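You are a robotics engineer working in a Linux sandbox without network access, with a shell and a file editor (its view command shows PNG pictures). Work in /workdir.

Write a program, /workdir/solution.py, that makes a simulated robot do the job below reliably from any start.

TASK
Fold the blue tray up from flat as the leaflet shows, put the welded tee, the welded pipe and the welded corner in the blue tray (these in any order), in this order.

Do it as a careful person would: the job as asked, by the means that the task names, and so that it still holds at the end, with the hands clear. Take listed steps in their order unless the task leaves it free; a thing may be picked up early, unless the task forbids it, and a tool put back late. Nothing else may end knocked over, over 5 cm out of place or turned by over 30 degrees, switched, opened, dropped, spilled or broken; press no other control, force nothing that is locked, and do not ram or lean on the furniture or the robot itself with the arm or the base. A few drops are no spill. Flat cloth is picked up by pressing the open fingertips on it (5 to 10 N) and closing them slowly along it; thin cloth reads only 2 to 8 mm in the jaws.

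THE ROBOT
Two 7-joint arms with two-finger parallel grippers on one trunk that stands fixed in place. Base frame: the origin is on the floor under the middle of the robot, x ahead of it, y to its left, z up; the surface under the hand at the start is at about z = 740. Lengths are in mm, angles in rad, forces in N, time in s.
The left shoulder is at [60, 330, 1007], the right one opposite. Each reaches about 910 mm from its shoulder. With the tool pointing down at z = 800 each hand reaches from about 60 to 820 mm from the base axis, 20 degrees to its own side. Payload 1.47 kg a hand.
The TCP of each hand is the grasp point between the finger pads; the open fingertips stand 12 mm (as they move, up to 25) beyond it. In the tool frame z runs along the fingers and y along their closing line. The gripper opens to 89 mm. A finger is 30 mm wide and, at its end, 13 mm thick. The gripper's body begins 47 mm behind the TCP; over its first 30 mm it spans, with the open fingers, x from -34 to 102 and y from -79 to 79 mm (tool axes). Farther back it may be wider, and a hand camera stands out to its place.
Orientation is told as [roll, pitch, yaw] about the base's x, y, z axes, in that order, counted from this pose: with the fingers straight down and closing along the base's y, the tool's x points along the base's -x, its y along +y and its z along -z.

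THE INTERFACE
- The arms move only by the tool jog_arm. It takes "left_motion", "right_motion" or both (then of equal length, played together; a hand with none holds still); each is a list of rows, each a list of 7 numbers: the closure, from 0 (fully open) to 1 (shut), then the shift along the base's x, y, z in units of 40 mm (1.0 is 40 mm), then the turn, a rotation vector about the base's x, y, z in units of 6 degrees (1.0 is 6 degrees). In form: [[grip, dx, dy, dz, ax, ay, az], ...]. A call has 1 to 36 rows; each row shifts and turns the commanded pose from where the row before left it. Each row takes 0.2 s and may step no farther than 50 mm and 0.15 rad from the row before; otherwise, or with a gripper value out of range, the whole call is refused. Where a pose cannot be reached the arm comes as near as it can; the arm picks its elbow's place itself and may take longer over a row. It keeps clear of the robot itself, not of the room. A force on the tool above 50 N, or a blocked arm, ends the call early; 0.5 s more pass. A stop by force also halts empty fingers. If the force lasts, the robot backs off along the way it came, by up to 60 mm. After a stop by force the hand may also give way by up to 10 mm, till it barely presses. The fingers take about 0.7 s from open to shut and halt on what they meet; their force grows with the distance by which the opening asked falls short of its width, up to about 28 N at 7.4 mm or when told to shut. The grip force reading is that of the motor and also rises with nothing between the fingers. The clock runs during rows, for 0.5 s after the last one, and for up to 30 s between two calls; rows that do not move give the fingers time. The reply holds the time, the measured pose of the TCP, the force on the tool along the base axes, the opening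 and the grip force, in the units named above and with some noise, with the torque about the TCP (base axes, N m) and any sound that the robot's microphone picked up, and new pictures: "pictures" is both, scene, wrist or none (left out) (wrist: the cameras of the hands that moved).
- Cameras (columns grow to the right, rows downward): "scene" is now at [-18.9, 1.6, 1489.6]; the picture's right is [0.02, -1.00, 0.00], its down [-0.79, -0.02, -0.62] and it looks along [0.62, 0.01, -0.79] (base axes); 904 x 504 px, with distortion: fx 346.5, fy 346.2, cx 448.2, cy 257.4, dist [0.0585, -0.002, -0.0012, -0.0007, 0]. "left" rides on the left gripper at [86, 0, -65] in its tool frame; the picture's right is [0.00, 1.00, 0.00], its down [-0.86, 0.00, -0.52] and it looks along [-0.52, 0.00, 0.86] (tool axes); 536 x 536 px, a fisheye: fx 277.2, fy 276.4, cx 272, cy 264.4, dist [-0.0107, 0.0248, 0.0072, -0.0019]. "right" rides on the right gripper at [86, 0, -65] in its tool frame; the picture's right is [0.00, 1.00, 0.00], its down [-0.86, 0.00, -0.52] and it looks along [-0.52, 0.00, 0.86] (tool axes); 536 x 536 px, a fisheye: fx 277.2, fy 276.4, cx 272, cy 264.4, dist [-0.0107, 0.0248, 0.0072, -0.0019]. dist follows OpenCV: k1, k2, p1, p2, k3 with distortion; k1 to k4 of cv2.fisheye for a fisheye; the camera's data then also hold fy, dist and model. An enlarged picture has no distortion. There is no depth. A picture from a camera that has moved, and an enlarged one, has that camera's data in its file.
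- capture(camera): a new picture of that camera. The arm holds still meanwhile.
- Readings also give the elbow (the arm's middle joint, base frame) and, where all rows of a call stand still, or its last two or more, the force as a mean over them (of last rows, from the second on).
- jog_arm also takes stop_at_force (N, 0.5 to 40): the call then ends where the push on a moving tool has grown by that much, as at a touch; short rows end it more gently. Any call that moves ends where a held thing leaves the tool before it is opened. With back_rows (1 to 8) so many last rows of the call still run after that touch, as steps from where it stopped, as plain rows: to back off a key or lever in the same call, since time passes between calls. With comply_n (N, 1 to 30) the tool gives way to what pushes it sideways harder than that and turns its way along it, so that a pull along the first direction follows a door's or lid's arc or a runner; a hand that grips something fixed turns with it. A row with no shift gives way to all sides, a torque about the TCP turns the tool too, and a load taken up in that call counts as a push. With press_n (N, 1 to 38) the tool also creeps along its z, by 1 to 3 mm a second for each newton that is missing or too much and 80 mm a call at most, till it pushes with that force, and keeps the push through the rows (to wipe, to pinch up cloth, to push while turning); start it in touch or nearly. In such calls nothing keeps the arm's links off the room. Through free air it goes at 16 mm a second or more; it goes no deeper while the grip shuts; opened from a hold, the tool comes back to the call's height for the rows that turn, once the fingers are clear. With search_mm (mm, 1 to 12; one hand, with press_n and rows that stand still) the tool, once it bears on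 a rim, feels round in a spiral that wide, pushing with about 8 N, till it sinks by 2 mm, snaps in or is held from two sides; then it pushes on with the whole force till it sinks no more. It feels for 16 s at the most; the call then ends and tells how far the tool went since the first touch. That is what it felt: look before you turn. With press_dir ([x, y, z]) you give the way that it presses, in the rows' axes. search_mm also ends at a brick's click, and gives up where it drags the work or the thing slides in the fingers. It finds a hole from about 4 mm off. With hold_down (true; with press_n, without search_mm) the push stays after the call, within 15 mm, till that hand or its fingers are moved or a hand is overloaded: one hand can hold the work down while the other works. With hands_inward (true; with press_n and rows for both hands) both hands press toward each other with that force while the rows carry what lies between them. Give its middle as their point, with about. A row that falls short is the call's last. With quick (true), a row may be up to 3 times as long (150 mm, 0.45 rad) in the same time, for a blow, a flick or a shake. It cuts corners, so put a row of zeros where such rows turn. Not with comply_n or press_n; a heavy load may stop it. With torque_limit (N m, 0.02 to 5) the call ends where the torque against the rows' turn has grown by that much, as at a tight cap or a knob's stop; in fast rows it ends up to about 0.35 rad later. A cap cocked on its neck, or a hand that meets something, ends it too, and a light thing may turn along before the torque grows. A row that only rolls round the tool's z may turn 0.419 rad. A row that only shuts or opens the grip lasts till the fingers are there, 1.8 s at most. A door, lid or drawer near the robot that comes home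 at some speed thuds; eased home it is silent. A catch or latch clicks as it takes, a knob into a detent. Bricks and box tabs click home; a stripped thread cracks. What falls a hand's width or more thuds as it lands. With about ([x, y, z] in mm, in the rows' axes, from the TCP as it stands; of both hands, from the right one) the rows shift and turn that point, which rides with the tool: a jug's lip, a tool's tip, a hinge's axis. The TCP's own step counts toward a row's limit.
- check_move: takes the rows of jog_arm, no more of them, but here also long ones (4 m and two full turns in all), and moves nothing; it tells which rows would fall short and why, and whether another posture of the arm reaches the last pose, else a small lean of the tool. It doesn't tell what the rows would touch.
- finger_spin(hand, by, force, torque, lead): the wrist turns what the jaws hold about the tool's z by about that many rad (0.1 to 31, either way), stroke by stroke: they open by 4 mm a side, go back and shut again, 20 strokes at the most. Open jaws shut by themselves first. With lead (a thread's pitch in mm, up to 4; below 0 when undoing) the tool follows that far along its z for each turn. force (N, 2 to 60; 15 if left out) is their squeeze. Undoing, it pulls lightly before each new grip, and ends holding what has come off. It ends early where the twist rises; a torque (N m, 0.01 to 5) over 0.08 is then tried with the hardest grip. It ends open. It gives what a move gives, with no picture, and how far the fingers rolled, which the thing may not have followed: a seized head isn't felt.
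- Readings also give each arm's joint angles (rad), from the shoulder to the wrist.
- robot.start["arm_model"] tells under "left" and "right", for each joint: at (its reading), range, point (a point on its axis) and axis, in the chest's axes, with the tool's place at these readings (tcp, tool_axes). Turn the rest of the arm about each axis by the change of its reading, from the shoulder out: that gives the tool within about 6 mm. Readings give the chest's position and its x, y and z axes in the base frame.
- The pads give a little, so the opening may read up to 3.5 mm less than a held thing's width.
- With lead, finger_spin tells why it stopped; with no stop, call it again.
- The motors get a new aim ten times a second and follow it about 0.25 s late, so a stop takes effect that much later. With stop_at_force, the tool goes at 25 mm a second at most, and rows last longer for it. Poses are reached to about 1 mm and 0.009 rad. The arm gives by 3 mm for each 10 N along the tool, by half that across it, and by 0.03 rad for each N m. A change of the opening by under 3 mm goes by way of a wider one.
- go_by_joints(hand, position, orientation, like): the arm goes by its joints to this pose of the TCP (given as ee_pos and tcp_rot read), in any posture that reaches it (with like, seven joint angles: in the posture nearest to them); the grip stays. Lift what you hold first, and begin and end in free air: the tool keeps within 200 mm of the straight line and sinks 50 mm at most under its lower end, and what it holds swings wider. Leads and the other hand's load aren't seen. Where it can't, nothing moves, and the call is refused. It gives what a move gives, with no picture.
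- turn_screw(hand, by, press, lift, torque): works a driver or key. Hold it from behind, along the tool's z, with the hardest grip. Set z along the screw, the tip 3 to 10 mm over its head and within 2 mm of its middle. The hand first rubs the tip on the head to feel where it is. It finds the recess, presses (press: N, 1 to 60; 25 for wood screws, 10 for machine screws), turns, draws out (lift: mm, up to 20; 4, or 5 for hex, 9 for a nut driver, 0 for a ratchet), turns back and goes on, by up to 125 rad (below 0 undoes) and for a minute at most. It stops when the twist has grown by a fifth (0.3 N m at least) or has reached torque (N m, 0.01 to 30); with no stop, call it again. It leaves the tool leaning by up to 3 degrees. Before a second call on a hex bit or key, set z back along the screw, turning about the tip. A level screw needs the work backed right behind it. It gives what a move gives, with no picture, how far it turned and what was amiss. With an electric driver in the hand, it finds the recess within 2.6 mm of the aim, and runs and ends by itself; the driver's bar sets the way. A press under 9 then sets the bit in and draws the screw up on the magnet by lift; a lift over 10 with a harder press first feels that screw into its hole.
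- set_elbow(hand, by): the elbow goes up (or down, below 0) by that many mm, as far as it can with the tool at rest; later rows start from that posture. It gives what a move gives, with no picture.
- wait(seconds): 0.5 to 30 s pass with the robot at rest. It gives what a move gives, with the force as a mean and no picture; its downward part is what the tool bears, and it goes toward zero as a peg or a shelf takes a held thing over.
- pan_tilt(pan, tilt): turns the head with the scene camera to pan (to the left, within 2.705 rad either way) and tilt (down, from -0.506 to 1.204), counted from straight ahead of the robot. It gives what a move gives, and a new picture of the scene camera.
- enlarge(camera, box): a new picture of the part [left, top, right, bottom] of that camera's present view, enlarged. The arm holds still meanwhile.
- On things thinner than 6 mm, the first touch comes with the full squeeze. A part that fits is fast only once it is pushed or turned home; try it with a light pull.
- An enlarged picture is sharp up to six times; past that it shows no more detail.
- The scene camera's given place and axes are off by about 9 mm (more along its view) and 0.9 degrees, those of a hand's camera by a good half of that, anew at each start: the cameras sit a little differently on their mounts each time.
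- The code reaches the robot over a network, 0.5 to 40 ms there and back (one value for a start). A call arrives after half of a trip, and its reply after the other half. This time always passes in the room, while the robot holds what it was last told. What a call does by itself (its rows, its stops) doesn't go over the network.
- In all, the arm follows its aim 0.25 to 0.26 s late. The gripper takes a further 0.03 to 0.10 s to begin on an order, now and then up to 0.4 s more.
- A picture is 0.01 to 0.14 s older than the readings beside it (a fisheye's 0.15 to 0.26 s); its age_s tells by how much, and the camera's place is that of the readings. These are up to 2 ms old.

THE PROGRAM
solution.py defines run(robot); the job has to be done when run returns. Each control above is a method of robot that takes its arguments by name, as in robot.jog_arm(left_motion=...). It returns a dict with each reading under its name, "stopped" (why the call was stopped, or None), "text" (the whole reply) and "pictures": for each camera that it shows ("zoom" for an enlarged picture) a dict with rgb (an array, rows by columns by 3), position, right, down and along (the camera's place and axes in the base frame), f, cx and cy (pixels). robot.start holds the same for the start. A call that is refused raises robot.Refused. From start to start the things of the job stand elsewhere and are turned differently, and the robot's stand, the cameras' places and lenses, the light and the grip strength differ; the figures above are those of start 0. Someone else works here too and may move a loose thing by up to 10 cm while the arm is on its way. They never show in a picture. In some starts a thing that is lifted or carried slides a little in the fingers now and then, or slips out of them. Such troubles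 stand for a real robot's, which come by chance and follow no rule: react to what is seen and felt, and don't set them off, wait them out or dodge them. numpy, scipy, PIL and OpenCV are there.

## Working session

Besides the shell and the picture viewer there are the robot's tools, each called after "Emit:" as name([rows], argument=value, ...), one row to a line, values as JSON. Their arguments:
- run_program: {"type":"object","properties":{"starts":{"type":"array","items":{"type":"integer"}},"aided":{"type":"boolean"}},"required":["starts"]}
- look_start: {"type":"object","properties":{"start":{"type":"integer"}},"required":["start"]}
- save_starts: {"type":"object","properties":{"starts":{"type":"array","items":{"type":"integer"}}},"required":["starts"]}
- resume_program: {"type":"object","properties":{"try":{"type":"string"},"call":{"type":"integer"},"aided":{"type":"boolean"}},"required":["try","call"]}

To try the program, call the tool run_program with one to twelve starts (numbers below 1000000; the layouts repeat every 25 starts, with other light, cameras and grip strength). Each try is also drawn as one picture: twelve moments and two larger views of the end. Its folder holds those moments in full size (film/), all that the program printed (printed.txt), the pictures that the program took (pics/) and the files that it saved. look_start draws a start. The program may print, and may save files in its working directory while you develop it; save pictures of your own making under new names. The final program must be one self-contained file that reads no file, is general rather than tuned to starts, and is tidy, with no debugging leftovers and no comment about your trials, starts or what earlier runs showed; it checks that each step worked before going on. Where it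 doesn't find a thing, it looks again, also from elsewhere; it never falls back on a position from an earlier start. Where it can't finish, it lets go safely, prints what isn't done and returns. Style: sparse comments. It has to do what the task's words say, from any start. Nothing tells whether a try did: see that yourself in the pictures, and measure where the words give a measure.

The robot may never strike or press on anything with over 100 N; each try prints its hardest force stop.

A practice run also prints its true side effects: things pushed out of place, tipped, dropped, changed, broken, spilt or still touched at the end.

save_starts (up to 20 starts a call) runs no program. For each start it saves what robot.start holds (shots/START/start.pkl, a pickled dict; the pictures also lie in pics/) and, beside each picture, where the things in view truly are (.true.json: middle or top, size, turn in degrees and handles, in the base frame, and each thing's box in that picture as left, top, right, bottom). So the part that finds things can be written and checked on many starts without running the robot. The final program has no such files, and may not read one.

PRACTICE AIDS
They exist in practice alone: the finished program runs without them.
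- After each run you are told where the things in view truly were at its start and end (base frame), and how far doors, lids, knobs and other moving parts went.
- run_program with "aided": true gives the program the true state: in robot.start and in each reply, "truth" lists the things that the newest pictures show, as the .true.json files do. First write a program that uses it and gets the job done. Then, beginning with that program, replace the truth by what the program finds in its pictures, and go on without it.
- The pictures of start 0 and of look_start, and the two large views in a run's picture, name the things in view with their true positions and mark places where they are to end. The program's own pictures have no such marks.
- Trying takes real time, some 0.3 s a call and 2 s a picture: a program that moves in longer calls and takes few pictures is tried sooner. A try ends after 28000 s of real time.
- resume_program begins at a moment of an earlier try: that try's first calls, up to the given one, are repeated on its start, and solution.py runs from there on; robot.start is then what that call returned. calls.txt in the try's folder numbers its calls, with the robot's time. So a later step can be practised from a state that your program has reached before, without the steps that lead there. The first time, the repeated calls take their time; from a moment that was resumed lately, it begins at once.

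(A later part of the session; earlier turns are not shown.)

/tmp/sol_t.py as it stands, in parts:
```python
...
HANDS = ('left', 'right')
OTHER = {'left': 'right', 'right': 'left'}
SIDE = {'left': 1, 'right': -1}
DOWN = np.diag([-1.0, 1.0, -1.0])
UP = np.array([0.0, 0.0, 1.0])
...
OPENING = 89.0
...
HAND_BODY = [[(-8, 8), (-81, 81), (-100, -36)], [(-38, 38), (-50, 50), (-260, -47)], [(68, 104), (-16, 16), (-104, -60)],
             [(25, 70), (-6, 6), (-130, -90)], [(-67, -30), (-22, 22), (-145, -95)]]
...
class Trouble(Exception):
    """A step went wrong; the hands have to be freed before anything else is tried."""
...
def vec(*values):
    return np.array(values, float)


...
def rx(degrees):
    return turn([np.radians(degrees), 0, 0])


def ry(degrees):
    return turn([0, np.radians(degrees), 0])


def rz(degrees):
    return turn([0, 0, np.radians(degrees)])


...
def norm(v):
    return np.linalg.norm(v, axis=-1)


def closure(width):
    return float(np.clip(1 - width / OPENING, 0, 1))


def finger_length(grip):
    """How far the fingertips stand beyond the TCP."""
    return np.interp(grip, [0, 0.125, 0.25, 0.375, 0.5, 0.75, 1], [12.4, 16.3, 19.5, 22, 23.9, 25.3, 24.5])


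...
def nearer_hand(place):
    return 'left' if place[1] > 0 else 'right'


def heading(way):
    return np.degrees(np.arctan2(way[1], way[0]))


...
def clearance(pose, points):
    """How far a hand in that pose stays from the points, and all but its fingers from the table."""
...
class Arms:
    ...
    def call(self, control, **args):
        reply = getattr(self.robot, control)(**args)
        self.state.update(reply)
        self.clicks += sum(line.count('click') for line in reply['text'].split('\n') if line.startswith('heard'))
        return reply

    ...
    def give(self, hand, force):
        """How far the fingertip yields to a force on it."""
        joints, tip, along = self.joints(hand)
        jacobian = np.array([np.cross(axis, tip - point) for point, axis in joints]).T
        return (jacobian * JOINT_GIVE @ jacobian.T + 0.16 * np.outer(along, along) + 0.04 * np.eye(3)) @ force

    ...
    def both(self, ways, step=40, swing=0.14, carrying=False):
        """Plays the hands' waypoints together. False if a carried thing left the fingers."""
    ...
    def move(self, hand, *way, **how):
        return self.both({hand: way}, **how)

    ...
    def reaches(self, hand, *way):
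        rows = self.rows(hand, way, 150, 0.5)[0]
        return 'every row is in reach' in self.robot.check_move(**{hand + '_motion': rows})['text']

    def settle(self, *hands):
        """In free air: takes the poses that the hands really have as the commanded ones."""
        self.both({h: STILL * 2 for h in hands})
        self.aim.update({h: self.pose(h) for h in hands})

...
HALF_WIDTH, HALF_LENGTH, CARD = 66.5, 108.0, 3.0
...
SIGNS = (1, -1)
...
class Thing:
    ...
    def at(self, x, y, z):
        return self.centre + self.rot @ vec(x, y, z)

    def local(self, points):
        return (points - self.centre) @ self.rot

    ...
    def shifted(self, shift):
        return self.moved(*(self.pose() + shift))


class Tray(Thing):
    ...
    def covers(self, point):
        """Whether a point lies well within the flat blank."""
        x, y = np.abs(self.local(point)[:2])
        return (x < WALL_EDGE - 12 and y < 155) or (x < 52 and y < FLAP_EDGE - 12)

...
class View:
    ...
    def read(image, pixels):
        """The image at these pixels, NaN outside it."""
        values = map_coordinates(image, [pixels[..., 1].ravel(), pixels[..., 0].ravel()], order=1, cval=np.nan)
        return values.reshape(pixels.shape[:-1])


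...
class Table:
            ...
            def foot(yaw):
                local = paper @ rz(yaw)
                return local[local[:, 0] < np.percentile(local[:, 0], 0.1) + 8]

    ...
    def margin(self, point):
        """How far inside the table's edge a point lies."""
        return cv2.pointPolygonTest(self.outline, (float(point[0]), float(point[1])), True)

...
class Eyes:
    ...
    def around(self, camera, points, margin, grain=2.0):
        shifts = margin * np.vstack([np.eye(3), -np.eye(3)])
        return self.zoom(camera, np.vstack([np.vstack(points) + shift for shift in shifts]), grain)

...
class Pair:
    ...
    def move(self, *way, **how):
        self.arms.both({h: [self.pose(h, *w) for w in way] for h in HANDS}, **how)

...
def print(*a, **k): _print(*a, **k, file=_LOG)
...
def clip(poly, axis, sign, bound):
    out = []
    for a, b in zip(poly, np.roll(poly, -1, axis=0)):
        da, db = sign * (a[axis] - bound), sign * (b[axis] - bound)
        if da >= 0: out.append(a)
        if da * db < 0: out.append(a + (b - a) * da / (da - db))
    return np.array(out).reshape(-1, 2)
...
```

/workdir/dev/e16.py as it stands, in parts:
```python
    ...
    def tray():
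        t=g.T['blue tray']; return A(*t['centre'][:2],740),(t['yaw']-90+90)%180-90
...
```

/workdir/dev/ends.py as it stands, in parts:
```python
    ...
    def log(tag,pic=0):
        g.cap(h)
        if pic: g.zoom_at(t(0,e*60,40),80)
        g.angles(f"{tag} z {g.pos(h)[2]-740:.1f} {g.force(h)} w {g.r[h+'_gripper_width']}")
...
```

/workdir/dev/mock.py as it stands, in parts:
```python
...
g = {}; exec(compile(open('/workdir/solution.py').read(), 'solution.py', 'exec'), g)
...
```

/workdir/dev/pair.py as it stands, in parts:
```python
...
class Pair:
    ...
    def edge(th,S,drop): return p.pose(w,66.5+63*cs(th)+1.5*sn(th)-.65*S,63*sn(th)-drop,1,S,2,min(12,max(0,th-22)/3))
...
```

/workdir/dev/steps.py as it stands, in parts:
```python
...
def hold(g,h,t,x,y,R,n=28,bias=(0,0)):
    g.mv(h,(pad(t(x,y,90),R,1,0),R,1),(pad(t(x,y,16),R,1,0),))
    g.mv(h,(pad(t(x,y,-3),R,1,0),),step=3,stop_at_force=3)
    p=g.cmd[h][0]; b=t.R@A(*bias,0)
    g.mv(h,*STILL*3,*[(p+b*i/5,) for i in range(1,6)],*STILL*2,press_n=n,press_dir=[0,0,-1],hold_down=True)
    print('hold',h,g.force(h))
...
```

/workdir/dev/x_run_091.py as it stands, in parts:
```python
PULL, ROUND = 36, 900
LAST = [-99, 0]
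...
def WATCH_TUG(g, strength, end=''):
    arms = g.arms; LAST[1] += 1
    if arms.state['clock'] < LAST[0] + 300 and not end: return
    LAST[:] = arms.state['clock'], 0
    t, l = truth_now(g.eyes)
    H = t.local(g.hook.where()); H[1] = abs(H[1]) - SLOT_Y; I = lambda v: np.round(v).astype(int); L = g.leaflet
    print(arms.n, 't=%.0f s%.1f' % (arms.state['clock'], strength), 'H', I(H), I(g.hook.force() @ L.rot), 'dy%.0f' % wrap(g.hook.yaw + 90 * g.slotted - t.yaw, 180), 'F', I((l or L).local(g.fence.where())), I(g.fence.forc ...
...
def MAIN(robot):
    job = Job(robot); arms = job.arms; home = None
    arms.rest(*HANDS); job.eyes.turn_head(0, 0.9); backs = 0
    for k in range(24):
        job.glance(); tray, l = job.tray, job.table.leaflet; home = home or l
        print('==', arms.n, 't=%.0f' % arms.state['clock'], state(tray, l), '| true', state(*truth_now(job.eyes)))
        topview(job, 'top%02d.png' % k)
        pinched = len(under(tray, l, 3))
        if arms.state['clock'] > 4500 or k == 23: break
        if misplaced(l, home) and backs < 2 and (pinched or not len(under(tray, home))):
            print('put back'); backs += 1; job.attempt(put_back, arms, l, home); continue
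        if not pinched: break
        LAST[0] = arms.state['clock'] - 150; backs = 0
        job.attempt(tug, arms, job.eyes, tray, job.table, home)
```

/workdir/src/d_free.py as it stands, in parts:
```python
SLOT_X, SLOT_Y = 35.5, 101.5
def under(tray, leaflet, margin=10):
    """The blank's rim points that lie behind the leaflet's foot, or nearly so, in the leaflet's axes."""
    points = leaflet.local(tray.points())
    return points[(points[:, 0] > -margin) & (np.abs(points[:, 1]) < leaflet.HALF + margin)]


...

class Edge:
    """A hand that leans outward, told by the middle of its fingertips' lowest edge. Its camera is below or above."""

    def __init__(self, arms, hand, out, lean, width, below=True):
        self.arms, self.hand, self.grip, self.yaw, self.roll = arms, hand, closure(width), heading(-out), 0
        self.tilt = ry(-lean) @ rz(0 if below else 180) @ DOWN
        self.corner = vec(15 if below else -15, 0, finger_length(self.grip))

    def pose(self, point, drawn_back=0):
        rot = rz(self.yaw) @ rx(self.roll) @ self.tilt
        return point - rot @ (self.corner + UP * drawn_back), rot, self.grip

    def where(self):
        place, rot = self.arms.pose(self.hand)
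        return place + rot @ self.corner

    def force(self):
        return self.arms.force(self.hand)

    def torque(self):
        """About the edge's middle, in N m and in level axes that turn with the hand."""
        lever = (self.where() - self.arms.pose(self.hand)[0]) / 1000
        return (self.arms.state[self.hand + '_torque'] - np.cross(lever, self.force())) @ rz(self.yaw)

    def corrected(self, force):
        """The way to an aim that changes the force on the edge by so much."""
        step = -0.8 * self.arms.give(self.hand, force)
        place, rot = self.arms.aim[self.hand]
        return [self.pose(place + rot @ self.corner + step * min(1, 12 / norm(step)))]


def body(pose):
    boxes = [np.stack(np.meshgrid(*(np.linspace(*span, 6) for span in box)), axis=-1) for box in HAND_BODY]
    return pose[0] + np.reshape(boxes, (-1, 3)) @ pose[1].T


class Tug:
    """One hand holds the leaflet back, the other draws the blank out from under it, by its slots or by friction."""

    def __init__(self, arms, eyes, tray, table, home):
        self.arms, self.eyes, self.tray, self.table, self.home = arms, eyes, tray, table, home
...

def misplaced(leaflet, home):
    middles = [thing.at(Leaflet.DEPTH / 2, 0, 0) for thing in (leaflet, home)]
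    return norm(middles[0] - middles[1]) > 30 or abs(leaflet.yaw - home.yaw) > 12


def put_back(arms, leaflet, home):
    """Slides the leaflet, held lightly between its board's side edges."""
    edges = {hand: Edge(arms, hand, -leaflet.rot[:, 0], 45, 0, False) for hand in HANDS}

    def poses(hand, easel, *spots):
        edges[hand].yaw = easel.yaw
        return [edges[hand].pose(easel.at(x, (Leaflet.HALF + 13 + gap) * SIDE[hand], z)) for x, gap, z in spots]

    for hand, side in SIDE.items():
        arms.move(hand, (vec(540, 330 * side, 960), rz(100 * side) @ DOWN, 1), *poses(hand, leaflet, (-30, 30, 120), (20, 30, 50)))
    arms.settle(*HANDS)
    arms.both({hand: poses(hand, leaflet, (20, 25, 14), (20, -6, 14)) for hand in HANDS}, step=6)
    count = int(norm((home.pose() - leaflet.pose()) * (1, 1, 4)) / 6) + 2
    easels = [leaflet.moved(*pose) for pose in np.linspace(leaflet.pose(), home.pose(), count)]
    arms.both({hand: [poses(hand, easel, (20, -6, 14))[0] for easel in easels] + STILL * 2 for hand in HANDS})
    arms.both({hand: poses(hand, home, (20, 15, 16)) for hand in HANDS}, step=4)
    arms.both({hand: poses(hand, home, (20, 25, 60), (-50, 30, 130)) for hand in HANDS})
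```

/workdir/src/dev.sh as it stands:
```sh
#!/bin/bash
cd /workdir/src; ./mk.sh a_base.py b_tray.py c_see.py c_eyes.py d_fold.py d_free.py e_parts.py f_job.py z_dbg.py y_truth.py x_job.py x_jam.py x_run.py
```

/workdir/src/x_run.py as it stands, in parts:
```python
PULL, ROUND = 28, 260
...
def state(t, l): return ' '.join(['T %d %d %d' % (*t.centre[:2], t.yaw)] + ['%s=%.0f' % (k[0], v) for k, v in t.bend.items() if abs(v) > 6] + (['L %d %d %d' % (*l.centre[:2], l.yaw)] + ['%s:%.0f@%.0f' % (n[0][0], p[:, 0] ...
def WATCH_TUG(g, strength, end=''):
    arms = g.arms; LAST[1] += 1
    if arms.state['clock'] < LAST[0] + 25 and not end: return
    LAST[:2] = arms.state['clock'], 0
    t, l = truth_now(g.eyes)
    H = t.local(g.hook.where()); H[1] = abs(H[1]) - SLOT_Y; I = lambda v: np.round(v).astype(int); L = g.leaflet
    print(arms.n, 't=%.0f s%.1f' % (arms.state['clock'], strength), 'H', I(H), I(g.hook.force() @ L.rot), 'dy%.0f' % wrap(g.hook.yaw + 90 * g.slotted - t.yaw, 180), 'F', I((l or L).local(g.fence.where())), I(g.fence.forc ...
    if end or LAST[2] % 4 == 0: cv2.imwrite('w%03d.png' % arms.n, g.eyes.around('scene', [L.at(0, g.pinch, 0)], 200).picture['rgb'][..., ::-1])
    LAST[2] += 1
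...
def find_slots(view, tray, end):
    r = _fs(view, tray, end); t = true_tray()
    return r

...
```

```bash
cd /workdir/src; python3 - <<'E'
s=open('d_free.py').read()
a=s.index('class Edge:'); b=s.index('def misplaced')
new='''class Edge:
    """A hand that leans outward, told by its fingertips' lowest edge: both, or the one finger that it is rolled onto."""

    def __init__(self, arms, hand, out, lean, width, camera_below=True, finger=0):
        self.arms, self.hand, self.grip, self.yaw = arms, hand, closure(width), heading(-out)
        self.tilt = rx(-5 * finger) @ ry(-lean) @ rz(0 if camera_below else 180) @ DOWN
        self.corner = vec(15 if camera_below else -15, finger * (width / 2 + 6.5), finger_length(self.grip))

    def pose(self, point, drawn_back=0):
        rot = rz(self.yaw) @ self.tilt
        return point - rot @ (self.corner + UP * drawn_back), rot, self.grip

    def where(self):
        place, rot = self.arms.pose(self.hand)
        return place + rot @ self.corner

    def force(self):
        return self.arms.force(self.hand)

    def torque(self):
        """About the edge's middle, in N m and in level axes that turn with the hand."""
        lever = (self.where() - self.arms.pose(self.hand)[0]) / 1000
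        return (self.arms.state[self.hand + '_torque'] - np.cross(lever, self.force())) @ rz(self.yaw)

    def corrected(self, force):
        """The way to an aim that changes the force on the edge by so much."""
        step = -0.8 * self.arms.give(self.hand, force)
        place, rot = self.arms.aim[self.hand]
        return [self.pose(place + rot @ self.corner + step * min(1, 12 / norm(step)))]


def body(pose):
    boxes = [np.stack(np.meshgrid(*(np.linspace(*span, 6) for span in box)), axis=-1) for box in HAND_BODY]
    return pose[0] + np.reshape(boxes, (-1, 3)) @ pose[1].T


class Tug:
    """One hand holds the leaflet back, the other draws the blank out from under it, by a slot or by friction."""

    def __init__(self, arms, eyes, tray, table, home):
        self.arms, self.eyes, self.tray, self.table, self.home = arms, eyes, tray, table, home
        self.leaflet = table.leaflet
        depths, places, _ = under(tray, self.leaflet).T
        self.pinch = np.average(places, weights=(depths + 10) ** 2)
        facing = tray.rot[:, 1] @ self.leaflet.rot[:, 0]
        self.end, self.slotted = -np.sign(facing), abs(facing) > 0.55
        self.plan()

    def slot(self, finger):
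        return self.tray.at(SLOT_X * finger * self.end, SLOT_Y * self.end, CARD)

    def holds(self):
        """Where the blank may be taken, and with which finger; the best place first."""
        if self.slotted:
            return sorted(((self.slot(f), f) for f in SIGNS), key=lambda hold: self.leaflet.local(hold[0])[0])
        spots = [self.leaflet.at(-x, self.pinch + y, CARD) for x in range(130, 260, 10) for y in range(-100, 101, 10)]
        return sorted(((spot, 0) for spot in spots if self.room(spot) > 15),
                      key=lambda hold: 3 * abs(self.leaflet.local(hold[0])[1] - self.pinch) - self.room(hold[0]))

    def room(self, spot):
        """How far both fingers can slide away from the leaflet on the blank."""
        return next(d for d in range(0, 600, 5)
                    if not all(self.tray.covers(spot + self.leaflet.rot @ vec(-d, 40 * s, 0)) for s in SIGNS))

    def opposite(self, point):
        return np.clip(self.leaflet.local(point)[1] if self.slotted else self.pinch, -148, 148)

    def post(self, gap=0, height=14):
        """Where the holding hand stands at the leaflet's foot."""
        return self.leaflet.at(-gap, self.line, height)

    def plan(self):
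        arms, back = self.arms, self.leaflet.rot[:, 0]
        out = self.tray.rot[:, 1] * self.end if self.slotted else -back
        for self.spot, self.finger in self.holds():
            self.line = self.opposite(self.spot)
            first = nearer_hand(400 * out - self.post())
            for hand in first, OTHER[first]:
                self.hook = Edge(arms, hand, out, 22 if self.slotted else 30, 58, finger=self.finger)
                self.fence = Edge(arms, OTHER[hand], -back, 35, OPENING, camera_below=False)
                if (clearance(self.hook.pose(self.spot), body(self.way_in()[-1])) > 18
                        and arms.reaches(self.fence.hand, *self.way_in(), self.fence.pose(self.post(-10)))):
                    return
        raise Trouble('the leaflet is out of reach')

    def way_in(self):
        side = SIDE[self.fence.hand]
        return [(vec(540, 330 * side, 960), rz(100 * side) @ DOWN, 0), *(self.fence.pose(self.post(30, z)) for z in (150, 16))]

    def aside(self, point):
        return self.hook.pose(point + (0, 110 * SIDE[self.hook.hand], 0), 100)

    def sight(self):
        points = [self.tray.at(s * 50, SLOT_Y * self.end, 0) for s in SIGNS]
        self.tray = find_slots(self.eyes.around(self.hook.hand, points, 45, 1), self.tray, self.end)
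        self.spot = self.slot(self.finger)

    def bear(self, seconds, ways):
        """Moves hands that bear on things and lets their forces settle. False if a jolt ended either early."""
        try:
            self.arms.both(ways, step=4)
        except Trouble:
            return False
        if self.arms.call('wait', seconds=seconds)['stopped']:
            self.arms.aim.update({hand: self.arms.pose(hand) for hand in ways})
            return False
        return True

    def take_hold(self):
        """Sets the fingertips down, just inside the slot if it is by one."""
        arms, hook = self.arms, self.hook
        arms.move(self.fence.hand, *self.way_in())
        back = self.leaflet.rot[:, 0] * np.clip(self.leaflet.local(self.home.at(0, self.pinch, 0))[0], -15, 30)
        self.leaflet, self.tray, self.spot = self.leaflet.shifted(back), self.tray.shifted(back), self.spot + back
        arms.move(self.fence.hand, self.fence.pose(self.post()), step=8)
        arms.move(hook.hand, self.aside(self.spot), hook.pose(self.spot, 40))
        arms.settle(*HANDS)
        way = [hook.pose(self.spot - arms.give(hook.hand, UP * 10))]
        if self.slotted:
            self.sight()
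            for _ in range(2):
                out = self.tray.rot[:, 1] * self.end
                hook.yaw = heading(-out)
                arms.move(hook.hand, hook.pose(self.spot - out * 10 + UP * 14), step=20)
                self.sight()
            way = [hook.pose(self.spot + out * d - arms.give(hook.hand, UP * force - out * pull))
                   for d, force, pull in ((-7, 0, 0), (-7, 7, 0), (2, 9, 3))]
        self.bear(0.5, {hook.hand: way})

    def slacken(self, press):
        for _ in range(3):
            self.bear(0.5, {self.hook.hand: self.hook.corrected(UP * press - self.hook.force()),
                            self.fence.hand: [self.fence.pose(self.post())]})

    def follow(self):
        """Sets the holding hand opposite the pulling one again."""
        self.slacken(15)
        back = self.fence.pose(self.post(7))
        self.line = self.opposite(self.hook.where())
        self.bear(0.5, {self.fence.hand: [back, self.fence.pose(self.post(7)), self.fence.pose(self.post())]})

    def draw(self):
        """Pulls square to the leaflet while the blank swings round; gently while it jolts."""
        arms, hook, fence, axes = self.arms, self.hook, self.fence, self.leaflet.rot
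        start = taut = hook.where()
        pivot, began, strength = self.leaflet.at(0, self.pinch, 0), arms.state['clock'], 0.5
        skew = hook.yaw - heading(pivot - start)
        room = 80 if self.slotted else self.room(self.spot) + 6
        while (arms.state['clock'] < began + ROUND and norm(hook.where() - taut) < 45
               and (start - hook.where()) @ axes[:, 0] < room and self.table.margin(hook.where()) > 10):
            if strength > 0.9 and abs(self.opposite(hook.where()) - self.line) > 25:
                self.follow()
            (pull, lateral, press), held = hook.force() @ axes, max(0, -fence.force() @ axes[:, 0])
            if held > 10 * strength:
                taut = hook.where()
            pull_to = pull + np.clip(strength * (PULL if self.slotted else 24) - pull, -12, 8)
            press_to = 25 if self.slotted else 22 + 0.6 * pull_to
            span, across, _ = (self.post() - hook.where()) @ axes
            lateral_to = pull_to * (across - np.clip(across, -32, 32)) / span
            if strength < 0.7 or abs(self.leaflet.local(hook.where())[1] - self.pinch) < 10:
                lateral_to = np.clip(lateral, -4, 4)
            change = vec(pull_to - pull, np.clip(lateral_to - lateral, -6, 6), press_to - press)
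            if self.slotted:
                hook.yaw = skew + heading(pivot - hook.where())
            calm = self.bear(1 if norm(change) > 5 else 4 if norm(change) > 2.5 else 15, {
                fence.hand: [fence.pose(self.post() - arms.give(fence.hand, axes @ vec(-0.6, 0, 0.55) * held))],
                hook.hand: hook.corrected(axes @ change)})
            strength = min(1, strength + (0.15 if norm(change) < 9 else 0.03)) if calm else 0.35
            WATCH_TUG(self, strength)
        WATCH_TUG(self, strength, 'end slack %.0f run %.0f/%d edge %.0f' % (norm(hook.where() - taut), (start - hook.where()) @ axes[:, 0], room, self.table.margin(hook.where())))

    def let_go(self):
        arms, hook, fence = self.arms, self.hook, self.fence
        self.slacken(2)
        arms.both({edge.hand: [edge.pose(edge.where() + UP * 5, 25)] for edge in (hook, fence)}, step=10)
        hook.yaw = self.leaflet.yaw + np.clip(hook.yaw - self.leaflet.yaw, -45, 45)
        arms.move(hook.hand, self.aside(hook.where() + (20, 0, 0)))
        arms.move(fence.hand, *self.way_in()[1::-1])


def tug(arms, eyes, tray, table, home):
    hands = Tug(arms, eyes, tray, table, home)
    hands.take_hold()
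    hands.draw()
    hands.let_go()


'''
s=s[:a]+new+s[b:]
s=s.replace("45, 0, False) for hand","45, 0, camera_below=False) for hand")
open('d_free.py','w').write(s)
s=open('../dev/x_run_091.py').read()
s=s.replace('PULL, ROUND = 36, 900','PULL, ROUND = 35, 450').replace("LAST[0] + 300 and not end","LAST[0] + (70 if strength > .7 else 8) and not end").replace(" r%.0f' % (1000 * g.fence.torque()[2] / max(3, norm(g.fence.force())), g.hook.roll)","' % (1000 * g.fence.torque()[2] / max(3, norm(g.fence.force())))")
s=s.replace('> 4500 or k == 23','> 520 or k == 7').replace("        if misplaced(l, home) and backs < 2","        if misplaced(l, home) and backs < 1")
s=s.replace("H[1] = abs(H[1]) - SLOT_Y;","H[1] = abs(H[1]) - SLOT_Y; H[0] = abs(H[0]) - SLOT_X * g.slotted;").replace("- 150; backs","- 40; backs")
open('x_run.py','w').write(s)
E
python3 - <<'E'
import numpy as np
# finger f=+1 is at +y of the level frame whose x is -out; out = tray y * end -> level y = tray x * end
for end in (1,-1):
    x=-np.array([0,1,0])*end; print(end, np.cross([0,0,1],x))
E
./dev.sh; cd ..; python3 dev/mock.py 091_start9 70 15 2>&1 | tail -8 | cut -c1-200
```

```text
1 [1 0 0]
-1 [-1  0  0]
== 11 t=8 T 562 163 -44 ear=-17 L 750 97 5 e:16@94 i:38@192 | true T 564 167 -44
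>> 12 tug
25 t=18 s0.5 H [ -6   0 -13] [31 -3 15] dy-2 F [ 0 43 14] [-30   3  15] e1 T 564 167 -44 
33 t=26 s0.7 H [ -4   9 -36] [-1  0 15] dy-2 F [ 1 42 13] [ 2  0 15] e1 T 564 167 -44 
55 t=48 s1.0 H [  27   53 -120] [-6  1 15] dy-4 F [ 0 43 14] [ 7 -1 15] e0 T 564 167 -44 end slack 52 run 68/80 edge 43
```

Emit:
run_program(starts=[8,22,21,4], aided=true)

```text
start 8: the program ran to its end; ended at 442 s after 261 calls; force stops 7, the hardest at 50 N; side effects: none; picture: runs/093_start8/film.png
truly, at the start (base frame, mm): blue tray middle [591.0, 93.0, 747.0], turned 152.0 degrees; welded tee middle [625.0, 297.0, 758.0], turned -92.0 degrees; blue tray inside top [589.0, 89.0, 748.0], turned 152.0 degrees; welded pipe middle [433.0, -477.0, 760.0], turned 106.0 degrees; welded corner middle [765.0, -255.0, 758.0], turned 69.0 degrees; blue tray right wall top middle [436.0, 174.0, 753.0], turned to -0.1 degrees (shut 90.0, open 0.0); blue tray right inner wall middle [406.0, 190.0, 754.0], turned to -0.0 degrees (shut 90.0, open 0.0); blue tray right outer wall middle [467.0, 157.0, 752.0], turned to -0.5 degrees (shut 90.0, open 0.0); blue tray right back ear middle [426.0, 69.0, 751.0], turned to 0.1 degrees (shut 90.0, open 0.0); blue tray right front ear middle [516.0, 241.0, 752.0], turned to -0.2 degrees (shut 90.0, open 0.0); blue tray back wall middle [545.0, 6.0, 746.0], turned to 0.5 degrees (shut 90.0, open 0.0); blue tray front wall middle [636.0, 180.0, 747.0], turned to -1.7 degrees (shut 90.0, open 0.0); blue tray left back ear middle [665.0, -56.0, 742.0], turned to 2.0 degrees (shut 90.0, open 0.0)
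truly, at the end (base frame, mm): blue tray middle [733.0, 63.0, 743.0], turned 149.0 degrees; welded tee middle [627.0, 300.0, 758.0], turned -93.0 degrees; blue tray inside top [731.0, 60.0, 744.0], turned 149.0 degrees; welded pipe middle [433.0, -477.0, 760.0], turned 106.0 degrees; welded corner middle [773.0, -271.0, 758.0], turned 33.0 degrees; blue tray right inner wall middle [555.0, 172.0, 743.0], turned to 0.1 degrees (shut 90.0, open 0.0); blue tray right front ear middle [668.0, 216.0, 743.0], turned to -0.3 degrees (shut 90.0, open 0.0); blue tray right wall top middle [584.0, 154.0, 743.0], turned to 0.0 degrees (shut 90.0, open 0.0); blue tray right outer wall middle [614.0, 136.0, 743.0], turned to 0.0 degrees (shut 90.0, open 0.0)
truly, parts that move: blue tray right wall top turns from 90 (shut) to 0 (open) degrees: -0.1 at the start, -0.2 to 1 on the way, 0 at the end; blue tray right inner wall turns from 90 (shut) to 0 (open) degrees: -0 at the start, -0.1 to 0.7 on the way, 0.1 at the end; blue tray right outer wall turns from 90 (shut) to 0 (open) degrees: -0.5 at the start, -2.2 to 0.9 on the way, 0 at the end; blue tray right back ear turns from 90 (shut) to 0 (open) degrees: 0.1 at the start, -2.6 to 0.6 on the way, 0.2 at the end; blue tray right front ear turns from 90 (shut) to 0 (open) degrees: -0.2 at the start, -0.3 to 0.5 on the way, -0.3 at the end; blue tray back wall turns from 90 (shut) to 0 (open) degrees: 0.5 at the start, 0.2 to 1.1 on the way, 1 at the end; blue tray front wall turns from 90 (shut) to 0 (open) degrees: -1.7 at the start, -2 to -1.3 on the way, -2 at the end; blue tray left back ear turns from 90 (shut) to 0 (open) degrees: 2 at the start, -0.2 to 4.6 on the way, 0.1 at the end
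== 233 t=416 T 723 47 58 ear=-25 inner=-26 L 881 -39 1 w:4@142 e:40@101 o:26@47 s:30@30 i:73@-19 | true T 733 63 59

start 22: the program ran to its end; ended at 560 s after 281 calls; force stops 3, the hardest at 50 N; side effects: none; picture: runs/093_start22/film.png
truly, at the start (base frame, mm): blue tray middle [597.0, 22.0, 743.0], turned -138.0 degrees; welded tee middle [548.0, 405.0, 758.0], turned -66.0 degrees; blue tray inside top [599.0, 19.0, 745.0], turned -138.0 degrees; welded pipe middle [683.0, -272.0, 760.0], turned 153.0 degrees; welded corner middle [650.0, -200.0, 758.0], turned -83.0 degrees; blue tray left front ear middle [632.0, 184.0, 741.0], turned to 0.0 degrees (shut 90.0, open 0.0); blue tray front wall middle [531.0, 95.0, 741.0], turned to 1.6 degrees (shut 90.0, open 0.0); blue tray left outer wall middle [700.0, 116.0, 744.0], turned to 0.5 degrees (shut 90.0, open 0.0); blue tray left wall top middle [726.0, 139.0, 744.0], turned to 1.0 degrees (shut 90.0, open 0.0); blue tray left inner wall middle [752.0, 162.0, 746.0], turned to 1.0 degrees (shut 90.0, open 0.0); blue tray right front ear middle [432.0, 3.0, 742.0], turned to 0.1 degrees (shut 90.0, open 0.0); blue tray right inner wall middle [441.0, -118.0, 743.0], turned to 0.0 degrees (shut 90.0, open 0.0); blue tray left back ear middle [761.0, 41.0, 746.0], turned to 1.1 degrees (shut 90.0, open 0.0); blue tray right wall top middle [467.0, -95.0, 743.0], turned to 0.0 degrees (shut 90.0, open 0.0); blue tray back wall middle [662.0, -51.0, 746.0], turned to -1.0 degrees (shut 90.0, open 0.0); blue tray right outer wall middle [493.0, -72.0, 743.0], turned to -0.0 degrees (shut 90.0, open 0.0)
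truly, at the end (base frame, mm): blue tray middle [574.0, 120.0, 742.0], turned -158.0 degrees; welded tee middle [548.0, 405.0, 758.0], turned -66.0 degrees; blue tray inside top [576.0, 117.0, 743.0], turned -158.0 degrees; welded pipe middle [683.0, -272.0, 760.0], turned 153.0 degrees; welded corner middle [650.0, -200.0, 758.0], turned -83.0 degrees; long apron middle [604.0, -651.0, 767.0], turned 0.0 degrees; long apron middle [604.0, -697.0, 767.0], turned 0.0 degrees; blue tray front wall middle [537.0, 211.0, 742.0], turned to 0.0 degrees (shut 90.0, open 0.0); blue tray left front ear middle [662.0, 261.0, 742.0], turned to 0.1 degrees (shut 90.0, open 0.0); blue tray right front ear middle [413.0, 159.0, 742.0], turned to 0.2 degrees (shut 90.0, open 0.0); long rib middle [604.0, -743.0, 767.0], turned 0.0 degrees; long rib middle [604.0, -789.0, 767.0], turned 0.0 degrees
truly, parts that move: blue tray left front ear turns from 90 (shut) to 0 (open) degrees: 0 at the start, 0 to 0.1 on the way, 0.1 at the end; blue tray front wall turns from 90 (shut) to 0 (open) degrees: 1.6 at the start, -0.1 to 1.6 on the way, 0 at the end; blue tray left outer wall turns from 90 (shut) to 0 (open) degrees: 0.5 at the start, -0.1 to 1.2 on the way, 1.2 at the end; blue tray left wall top turns from 90 (shut) to 0 (open) degrees: 1 at the start, 0.1 to 1 on the way, 0.2 at the end; blue tray left inner wall turns from 90 (shut) to 0 (open) degrees: 1 at the start, 0 to 1.3 on the way, 0.1 at the end; blue tray right front ear turns from 90 (shut) to 0 (open) degrees: 0.1 at the start, 0 to 0.5 on the way, 0.2 at the end; blue tray right inner wall turns from 90 (shut) to 0 (open) degrees: 0 at the start, 0 to 1.4 on the way, 0.9 at the end; blue tray left back ear turns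 from 90 (shut) to 0 (open) degrees: 1.1 at the start, -0.9 to 1.5 on the way, 0 at the end
== 260 t=548 T 578 123 -67 outer=9 strip=-10 L 840 25 24 i:40@170 | true T 574 120 -68

start 21: the program ran to its end; ended at 634 s after 469 calls; force stops 0; side effects: none; picture: runs/093_start21/film.png
truly, at the start (base frame, mm): blue tray middle [599.0, 113.0, 743.0], turned -160.0 degrees; welded tee middle [627.0, 369.0, 758.0], turned 68.0 degrees; blue tray inside top [601.0, 109.0, 744.0], turned -160.0 degrees; welded pipe middle [649.0, -265.0, 760.0], turned -180.0 degrees; welded corner middle [643.0, -149.0, 758.0], turned 75.0 degrees; blue tray right front ear middle [439.0, 156.0, 743.0], turned to -0.0 degrees (shut 90.0, open 0.0); blue tray front wall middle [565.0, 205.0, 744.0], turned to -0.0 degrees (shut 90.0, open 0.0); blue tray right back ear middle [507.0, -25.0, 742.0], turned to 0.2 degrees (shut 90.0, open 0.0); blue tray right outer wall middle [468.0, 64.0, 742.0], turned to 0.3 degrees (shut 90.0, open 0.0); blue tray back wall middle [634.0, 21.0, 743.0], turned to 1.8 degrees (shut 90.0, open 0.0); blue tray right wall top middle [436.0, 52.0, 742.0], turned to -0.0 degrees (shut 90.0, open 0.0); leaflet middle [837.0, -17.0, 873.0], turned -92.0 degrees; blue tray right inner wall middle [403.0, 40.0, 742.0], turned to -0.0 degrees (shut 90.0, open 0.0); blue tray left front ear middle [692.0, 250.0, 745.0], turned to -0.0 degrees (shut 90.0, open 0.0); blue tray left outer wall middle [731.0, 162.0, 743.0], turned to -0.2 degrees (shut 90.0, open 0.0)
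truly, at the end (base frame, mm): blue tray middle [604.0, 105.0, 743.0], turned -161.0 degrees; welded tee middle [627.0, 369.0, 758.0], turned 68.0 degrees; blue tray inside top [605.0, 101.0, 744.0], turned -161.0 degrees; welded pipe middle [649.0, -265.0, 760.0], turned -180.0 degrees; welded corner middle [643.0, -149.0, 758.0], turned 75.0 degrees; blue tray front wall middle [572.0, 198.0, 743.0], turned to -1.1 degrees (shut 90.0, open 0.0); long apron middle [654.0, -701.0, 767.0], turned 0.0 degrees; blue tray right front ear middle [445.0, 152.0, 742.0], turned to -1.4 degrees (shut 90.0, open 0.0); blue tray left front ear middle [699.0, 241.0, 743.0], turned to -0.1 degrees (shut 90.0, open 0.0); long apron middle [654.0, -747.0, 767.0], turned 0.0 degrees
truly, parts that move: blue tray right front ear turns from 90 (shut) to 0 (open) degrees: -0 at the start, -1.5 to 0.7 on the way, -1.4 at the end; blue tray front wall turns from 90 (shut) to 0 (open) degrees: -0 at the start, -1.2 to -0 on the way, -1.1 at the end; blue tray right back ear turns from 90 (shut) to 0 (open) degrees: 0.2 at the start, 0.2 to 0.6 on the way, 0.4 at the end; blue tray right outer wall turns from 90 (shut) to 0 (open) degrees: 0.3 at the start, 0 to 0.9 on the way, 0.2 at the end; blue tray back wall turns from 90 (shut) to 0 (open) degrees: 1.8 at the start, 1.7 to 2.3 on the way, 2.2 at the end; blue tray right wall top turns from 90 (shut) to 0 (open) degrees: -0 at the start, -0 to 1.6 on the way, 0.5 at the end; blue tray right inner wall turns from 90 (shut) to 0 (open) degrees: -0 at the start, -0.1 to -0 on the way, -0.1 at the end; blue tray left front ear turns from 90 (shut) to 0 (open) degrees: -0 at the start, -0.1 to -0 on the way, -0.1 at the end
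== 437 t=621 T 600 99 -70 ear=-34 strip=11 inner=46 L 741 -35 -3 e:38@91 o:36@166 s:41@180 i:68@177 | true T 604 105 -71 strip=52

start 4: the program ran to its end; ended at 181 s after 125 calls; force stops 8, the hardest at 50 N; side effects: none; picture: runs/093_start4/film.png
truly, at the start (base frame, mm): blue tray middle [575.0, 10.0, 743.0], turned 139.0 degrees; welded tee middle [548.0, 291.0, 758.0], turned 26.0 degrees; blue tray inside top [573.0, 7.0, 745.0], turned 139.0 degrees; welded pipe middle [502.0, -254.0, 760.0], turned 11.0 degrees; welded corner middle [681.0, -272.0, 758.0], turned -160.0 degrees; blue tray right inner wall middle [417.0, 147.0, 743.0], turned to 0.2 degrees (shut 90.0, open 0.0); blue tray right wall top middle [443.0, 125.0, 743.0], turned to 0.0 degrees (shut 90.0, open 0.0); blue tray right outer wall middle [470.0, 102.0, 743.0], turned to -0.1 degrees (shut 90.0, open 0.0); blue tray right front ear middle [537.0, 172.0, 745.0], turned to -0.1 degrees (shut 90.0, open 0.0); blue tray right back ear middle [410.0, 26.0, 742.0], turned to 0.0 degrees (shut 90.0, open 0.0); blue tray back wall middle [511.0, -64.0, 742.0], turned to 1.4 degrees (shut 90.0, open 0.0); blue tray front wall middle [640.0, 84.0, 745.0], turned to -0.2 degrees (shut 90.0, open 0.0); blue tray left back ear middle [614.0, -151.0, 742.0], turned to 0.5 degrees (shut 90.0, open 0.0); blue tray left outer wall middle [681.0, -82.0, 744.0], turned to 1.1 degrees (shut 90.0, open 0.0); blue tray left wall top middle [707.0, -105.0, 744.0], turned to 0.2 degrees (shut 90.0, open 0.0); blue tray left inner wall middle [733.0, -127.0, 745.0], turned to 0.1 degrees (shut 90.0, open 0.0)
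truly, at the end (base frame, mm): blue tray middle [536.0, 38.0, 741.0], turned 147.0 degrees; welded tee middle [548.0, 291.0, 758.0], turned 26.0 degrees; blue tray inside top [534.0, 35.0, 743.0], turned 147.0 degrees; welded pipe middle [502.0, -254.0, 760.0], turned 11.0 degrees; welded corner middle [681.0, -272.0, 758.0], turned -160.0 degrees; long apron middle [554.0, -701.0, 767.0], turned 0.0 degrees; blue tray right front ear middle [476.0, 193.0, 742.0], turned to 0.4 degrees (shut 90.0, open 0.0); long apron middle [554.0, -747.0, 767.0], turned 0.0 degrees; blue tray right inner wall middle [361.0, 152.0, 742.0], turned to -0.1 degrees (shut 90.0, open 0.0); blue tray right wall top middle [390.0, 134.0, 742.0], turned to -0.0 degrees (shut 90.0, open 0.0); long rib middle [554.0, -793.0, 767.0], turned 0.0 degrees; blue tray right outer wall middle [419.0, 115.0, 742.0], turned to 0.1 degrees (shut 90.0, open 0.0)
truly, parts that move: blue tray right inner wall turns from 90 (shut) to 0 (open) degrees: 0.2 at the start, -0.3 to 0.2 on the way, -0.1 at the end; blue tray right wall top turns from 90 (shut) to 0 (open) degrees: 0 at the start, -0.3 to 1.6 on the way, -0 at the end; blue tray right outer wall turns from 90 (shut) to 0 (open) degrees: -0.1 at the start, -0.2 to 1.2 on the way, 0.1 at the end; blue tray right front ear turns from 90 (shut) to 0 (open) degrees: -0.1 at the start, -0.2 to 1.4 on the way, 0.4 at the end; blue tray right back ear turns from 90 (shut) to 0 (open) degrees: 0 at the start, -0.1 to 1.2 on the way, 0.7 at the end; blue tray back wall turns from 90 (shut) to 0 (open) degrees: 1.4 at the start, 0.2 to 2.7 on the way, 0.6 at the end; blue tray front wall turns from 90 (shut) to 0 (open) degrees: -0.2 at the start, -1.1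 to 3.1 on the way, 0.2 at the end; blue tray left back ear turns from 90 (shut) to 0 (open) degrees: 0.5 at the start, 0.2 to 0.7 on the way, 0.2 at the end
== 111 t=172 T 537 33 56 L 769 -4 5 | true T 536 38 57
```

```bash
cd /workdir/runs; cat > ../dev/lg.sh <<'E'
#!/bin/bash
r=$1; n=$2; shift 2
for s in "$@"; do echo "#### $s"; grep -v '>> ' /workdir/runs/${r}_start$s/log.txt | sed -E 's/stopped in row [^;]*; the commanded pose is?( now the measured one)? ?/BLK /g; s/(STOP )+/S /; s/  +/ /g' | cut -c1-165 | head -$n; done
E
chmod +x ../dev/lg.sh; ../dev/lg.sh 093 24 8 22 21 4
```

```text
#### 8
== 10 t=12 T 582 72 61 ear=-26 L 751 -21 5 w:1@159 e:36@110 o:22@64 s:25@50 i:73@-4 | true T 564 88 62
24 t=49 s0.5 H [ 1 0 -5] [-1 2 17] dy-1 F [ 0 136 14] [-2 0 2] e-30 T 589 102 61 
S 33 t=60 s0.4 H [19 -1 -8] [ 4 -5 6] dy-3 F [-12 80 12] [-3 1 2] e-33 T 585 123 63 L 756 35 5 e:38@104 o:19@61 s:23@48 i:71@-7 
39 t=69 s0.5 H [ 34 -4 -21] [ 17 -10 12] dy-1 F [-10 74 13] [-13 1 7] e-14 T 580 134 62 L 749 44 4 e:38@103 o:20@60 s:24@47 i:72@-8 
63 t=99 s1.0 H [ 76 44 -34] [14 2 28] dy5 F [-12 71 11] [-11 1 6] e-1 T 585 133 62 L 752 46 3 e:38@101 o:20@57 s:25@43 i:73@-10 end slack 7 run 84/80 edge 29
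== 84 t=122 T 585 117 61 ear=-29 inner=-14 L 749 29 3 w:1@152 e:36@104 o:24@57 s:28@41 i:76@-10 | true T 575 131 62
put back
== 103 t=174 T 553 49 63 ear=-28 L 718 -32 5 w:1@150 e:37@103 o:25@55 s:29@38 i:78@-12 | true T 539 65 63
S 116 t=206 s0.5 H [ 6 -6 -2] [1 0 8] dy2 F [ -1 119 14] [-1 0 1] e10 T 598 85 58 
S 123 t=215 s0.3 H [ 4 -1 -4] [ 6 -3 0] dy-2 F [-12 77 14] [-4 0 0] e-47 T 592 91 64 L 756 13 4 e:42@98 o:25@51 s:29@35 i:79@-15 
S 129 t=224 s0.4 H [ 29 -2 -13] [ 8 -2 9] dy-2 F [-10 53 15] [-5 0 2] e-2 T 588 114 64 L 752 37 4 e:42@97 o:25@50 s:29@34 i:78@-16 
135 t=233 s0.6 H [ 43 5 -30] [ 5 -2 10] dy-0 F [-10 48 15] [-16 1 11] e2 T 584 123 63 L 747 44 3 e:42@96 o:25@50 s:29@34 i:78@-16 
162 t=266 s1.0 H [ 68 38 -35] [13 0 24] dy2 F [-11 70 14] [-9 -1 4] e26 T 587 125 65 L 751 49 5 e:43@99 o:26@51 s:30@34 i:80@-15 end slack 23 run 85/80 edge 43
== 183 t=290 T 579 110 63 ear=-33 inner=-24 L 741 32 4 w:3@146 e:37@100 o:28@50 s:32@32 i:78@-16 | true T 578 121 64
put back
== 202 t=345 T 719 67 59 ear=-25 inner=-19 L 878 -20 1 w:2@145 e:38@97 o:25@50 s:29@33 i:73@-16 | true T 734 82 59
tug: the leaflet is out of reach
== 208 t=345 T 724 64 59 ear=-25 inner=-23 L 883 -24 1 w:2@145 e:39@97 o:26@49 s:30@33 i:73@-16 | true T 734 80 59
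put back
== 227 t=416 T 724 49 58 ear=-25 inner=-27 L 881 -38 1 w:3@143 e:40@95 o:26@47 s:30@30 i:74@-19 | true T 733 65 59
tug: the leaflet is out of reach
== 233 t=416 T 723 47 58 ear=-25 inner=-26 L 881 -39 1 w:4@142 e:40@101 o:26@47 s:30@30 i:73@-19 | true T 733 63 59
#### 22
== 11 t=15 T 588 38 -49 L 783 -13 7 e:13@67 i:45@175 | true T 590 29 -51
25 t=49 s0.5 H [ 8 2 -2] [13 6 9] dy1 F [-13 66 14] [-10 0 4] e26 T 597 31 -52 L 796 -30 8 e:11@76 i:47@175 
51 t=121 s1.0 H [ 8 1 -5] [31 0 28] dy3 F [-11 77 10] [-23 -4 9] e13 T 579 27 -57 L 797 -44 12 i:46@172 
73 t=194 s1.0 H [ 7 8 -6] [30 0 24] dy5 F [-9 87 8] [-25 -7 8] e13 T 560 28 -61 L 802 -54 17 i:39@173 
105 t=266 s1.0 H [ 8 9 -8] [31 0 26] dy5 F [ -3 116 12] [-25 -6 13] e10 T 549 33 -64 L 815 -52 23 i:30@172 
S 121 t=325 s0.3 H [ 6 11 -5] [2 1 3] dy6 F [ -7 112 16] [-3 -3 4] e3 T 543 39 -66 L 817 -52 24 i:26@172 
128 t=335 s0.4 H [ 5 36 -3] [ 5 2 12] dy6 F [ -8 115 11] [-11 -3 7] e19 T 554 49 -66 L 831 -38 26 i:28@171 
134 t=344 s0.7 H [ 9 43 -7] [ 9 -1 35] dy5 F [-11 111 9] [-10 -5 2] e21 T 554 50 -66 L 830 -36 26 i:29@170 
134 t=344 s0.7 H [ 9 43 -7] [ 9 -1 35] dy5 F [-11 111 9] [-10 -5 2] e21 T 554 50 -66 L 830 -36 26 i:29@170 end slack 6 run 83/80 edge 39
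== 155 t=367 T 568 80 -67 L 839 -12 24 i:31@170 | true T 564 78 -68
put back
 > 158 right hand out of reach, approached as far as the arm can: row 24 (row 24: the arm is stretched; short by 31.0 mm and 0.0 rad)
put_back: out of reach
== 173 t=416 T 568 80 -67 L 840 -13 25 i:32@170 | true T 564 78 -68
187 t=451 s0.5 H [ 1 0 -5] [ 2 -1 8] dy2 F [ 0 148 14] [-1 -1 2] e2 T 581 114 -72 
S 192 t=459 s0.4 H [ 1 0 -6] [-10 -11 40] dy-0 F [ -1 148 15] [-7 4 8] e-31 T 573 115 -70 
198 t=468 s0.5 H [ 1 0 -7] [10 -2 29] dy0 F [ -3 147 14] [-10 1 4] e-1 T 571 113 -70 
S 209 t=481 s0.3 H [-6 3 -7] [-1 0 3] dy-1 F [ -7 148 14] [-3 0 4] e8 T 568 109 -69 
215 t=492 s0.6 H [-10 2 -11] [ 9 -7 44] dy-3 F [ -4 149 14] [-24 5 15] e12 T 571 105 -67 
238 t=523 s1.0 H [ 5 61 -40] [16 -3 29] dy-1 F [-12 116 12] [-9 2 5] e19 T 573 119 -68 L 835 18 24 i:41@170 end slack 48 run 67/80 edge 66
== 260 t=548 T 578 123 -67 outer=9 strip=-10 L 840 25 24 i:40@170 | true T 574 120 -68
#### 21
== 10 t=9 T 595 106 -69 ear=-38 strip=13 inner=54 L 740 -20 -1 e:36@85 o:37@164 s:42@170 i:65@174 | true T 600 113 -70
24 t=45 s0.5 H [ 5 1 -2] [ 8 4 13] dy-2 F [ -1 118 14] [-5 0 3] e-16 T 607 115 -69 strip=62 
BLK 33 t=56 s0.3 H [ 9 0 -2] [-2 -1 3] dy-2 F [ -5 119 15] [0 1 1] e-12 T 603 114 -69 strip=60 
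40 t=68 s0.6 H [ 9 1 -4] [14 4 22] dy-3 F [ -4 118 15] [-14 0 7] e9 T 604 113 -69 strip=61 
82 t=120 s1.0 H [49 62 -6] [16 -3 28] dy-6 F [ -3 145 14] [-10 0 2] e-18 T 605 114 -69 strip=59 end slack 10 run 79/80 edge 10
== 103 t=144 T 602 110 -69 ear=-36 strip=12 inner=41 L 746 -20 -2 e:37@90 o:36@166 s:40@179 i:69@177 | true T 607 116 -69 strip=54
117 t=176 s0.5 H [ 2 2 -1] [10 6 13] dy-1 F [ -2 117 15] [-7 0 3] e22 T 605 114 -69 strip=55 
BLK 126 t=188 s0.3 H [ 7 0 -2] [0 0 3] dy-2 F [ -4 117 16] [-1 1 3] e21 T 602 114 -69 strip=53 
133 t=196 s0.6 H [ 7 1 -4] [15 4 25] dy-2 F [ -3 117 16] [-14 1 9] e18 T 603 113 -69 strip=54 
163 t=234 s1.0 H [49 60 -6] [16 -3 29] dy-6 F [-10 113 16] [-15 1 11] e-2 T 603 112 -69 strip=54 L 746 -17 -2 w:1@48 e:50@93 o:38@166 s:40@172 i:71@177 end slack 5 r
== 184 t=259 T 602 109 -69 ear=-36 strip=11 inner=41 L 746 -23 -2 e:37@90 o:36@166 s:41@180 i:70@177 | true T 606 115 -70 strip=52
198 t=294 s0.5 H [4 2 0] [12 5 13] dy-1 F [ -2 119 15] [-10 1 4] e22 T 604 112 -69 strip=55 
BLK 209 t=308 s0.3 H [10 -1 -2] [ 0 -1 4] dy-2 F [ -4 119 16] [-1 1 2] e32 T 601 110 -69 strip=53 
216 t=319 s0.6 H [11 1 -4] [14 4 23] dy-2 F [ -3 118 16] [-14 2 9] e11 T 603 109 -69 strip=54 
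248 t=359 s1.0 H [54 64 -6] [15 -3 29] dy-6 F [-11 115 16] [-15 0 10] e-3 T 603 109 -69 strip=54 L 745 -21 -3 w:1@48 e:49@94 o:36@167 s:38@180 i:69@177 end slack 6 r
== 269 t=381 T 602 104 -70 ear=-35 strip=11 inner=41 L 745 -28 -3 e:37@90 o:35@166 s:40@179 i:70@177 | true T 606 111 -70 strip=52
283 t=416 s0.5 H [ 6 1 -1] [13 6 13] dy-2 F [ -3 117 16] [-8 1 5] e23 T 603 107 -69 strip=55 
BLK 294 t=430 s0.3 H [11 -1 -2] [0 0 2] dy-3 F [ -5 118 16] [-1 0 1] e47 T 600 106 -69 strip=53 
301 t=439 s0.6 H [12 0 -4] [14 6 24] dy-3 F [ -3 117 16] [-13 1 8] e16 T 602 105 -69 strip=54 
331 t=476 s1.0 H [51 58 -6] [16 -2 29] dy-6 F [-11 113 16] [-13 1 8] e-0 T 601 104 -70 strip=54 L 743 -25 -3 e:49@90 o:37@165 s:39@178 i:70@175 end slack 4 run 74/80
== 352 t=499 T 600 101 -70 ear=-36 strip=10 inner=42 L 742 -32 -3 e:37@90 o:35@166 s:39@179 i:69@177 | true T 604 107 -70 strip=52
366 t=534 s0.5 H [2 3 0] [14 6 15] dy-1 F [ -3 116 16] [-11 1 6] e23 T 603 105 -70 strip=54 
BLK 377 t=548 s0.3 H [ 8 -1 -2] [-1 0 3] dy-2 F [ -4 118 16] [-2 1 3] e44 T 600 104 -70 strip=53 
384 t=556 s0.6 H [ 9 1 -3] [18 6 23] dy-2 F [ -2 118 16] [-16 1 11] e6 T 602 103 -70 strip=53 
#### 4
== 10 t=13 T 569 -15 52 L 769 -32 10 e:1@6 i:12@-82 | true T 574 -7 54
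S 23 t=48 s0.3 H [ 4 26 -2] [-1 -1 3] dy-1 F [-17 98 15] [0 1 0] e-5 T 584 -6 55 L 787 -22 12 e:0@13 i:12@-74 
S 29 t=57 s0.4 H [ 32 30 -16] [ 0 1 16] dy2 F [-16 96 15] [0 0 0] e6 T 582 9 53 L 786 -20 12 e:0@19 i:9@-68 
33 t=64 s0.5 H [ 48 37 -28] [ 1 -1 16] dy4 F [-15 94 15] [-1 0 1] e83 T 582 16 52 L 786 -19 13 e:1@21 i:6@-67 end slack 51 run 41/80 edge 105
== 54 t=86 T 583 0 56 L 796 -35 17 i:3@-50 | true T 590 12 57
68 t=118 s0.5 H [ 6 0 -5] [-1 2 14] dy2 F [-18 125 14] [0 1 0] e8 T 574 41 54 L 785 -15 14 e:1@51 i:8@-37 
S 74 t=128 s0.3 H [ 5 -1 -5] [ 0 -1 3] dy2 F [-17 119 15] [-2 0 2] e-23 T 560 37 54 L 776 -14 11 i:4@-41 
S 82 t=137 s0.3 H [ 5 0 -4] [ 0 -1 1] dy2 F [-21 106 14] [0 1 0] e-5 T 546 40 57 L 770 -1 7 i:4@-39 
88 t=146 s0.6 H [ 6 0 -7] [12 -1 27] dy2 F [-20 105 14] [-3 1 2] e-31 T 541 41 57 L 769 0 6 i:1@-38 
90 t=148 s0.7 H [ 6 0 -8] [14 0 27] dy1 F [-20 102 14] [-3 1 2] e-45 T 537 41 58 L 767 0 5 i:1@-36 end slack 47 run 46/80 edge 112
== 111 t=172 T 537 33 56 L 769 -4 5 | true T 536 38 57
```

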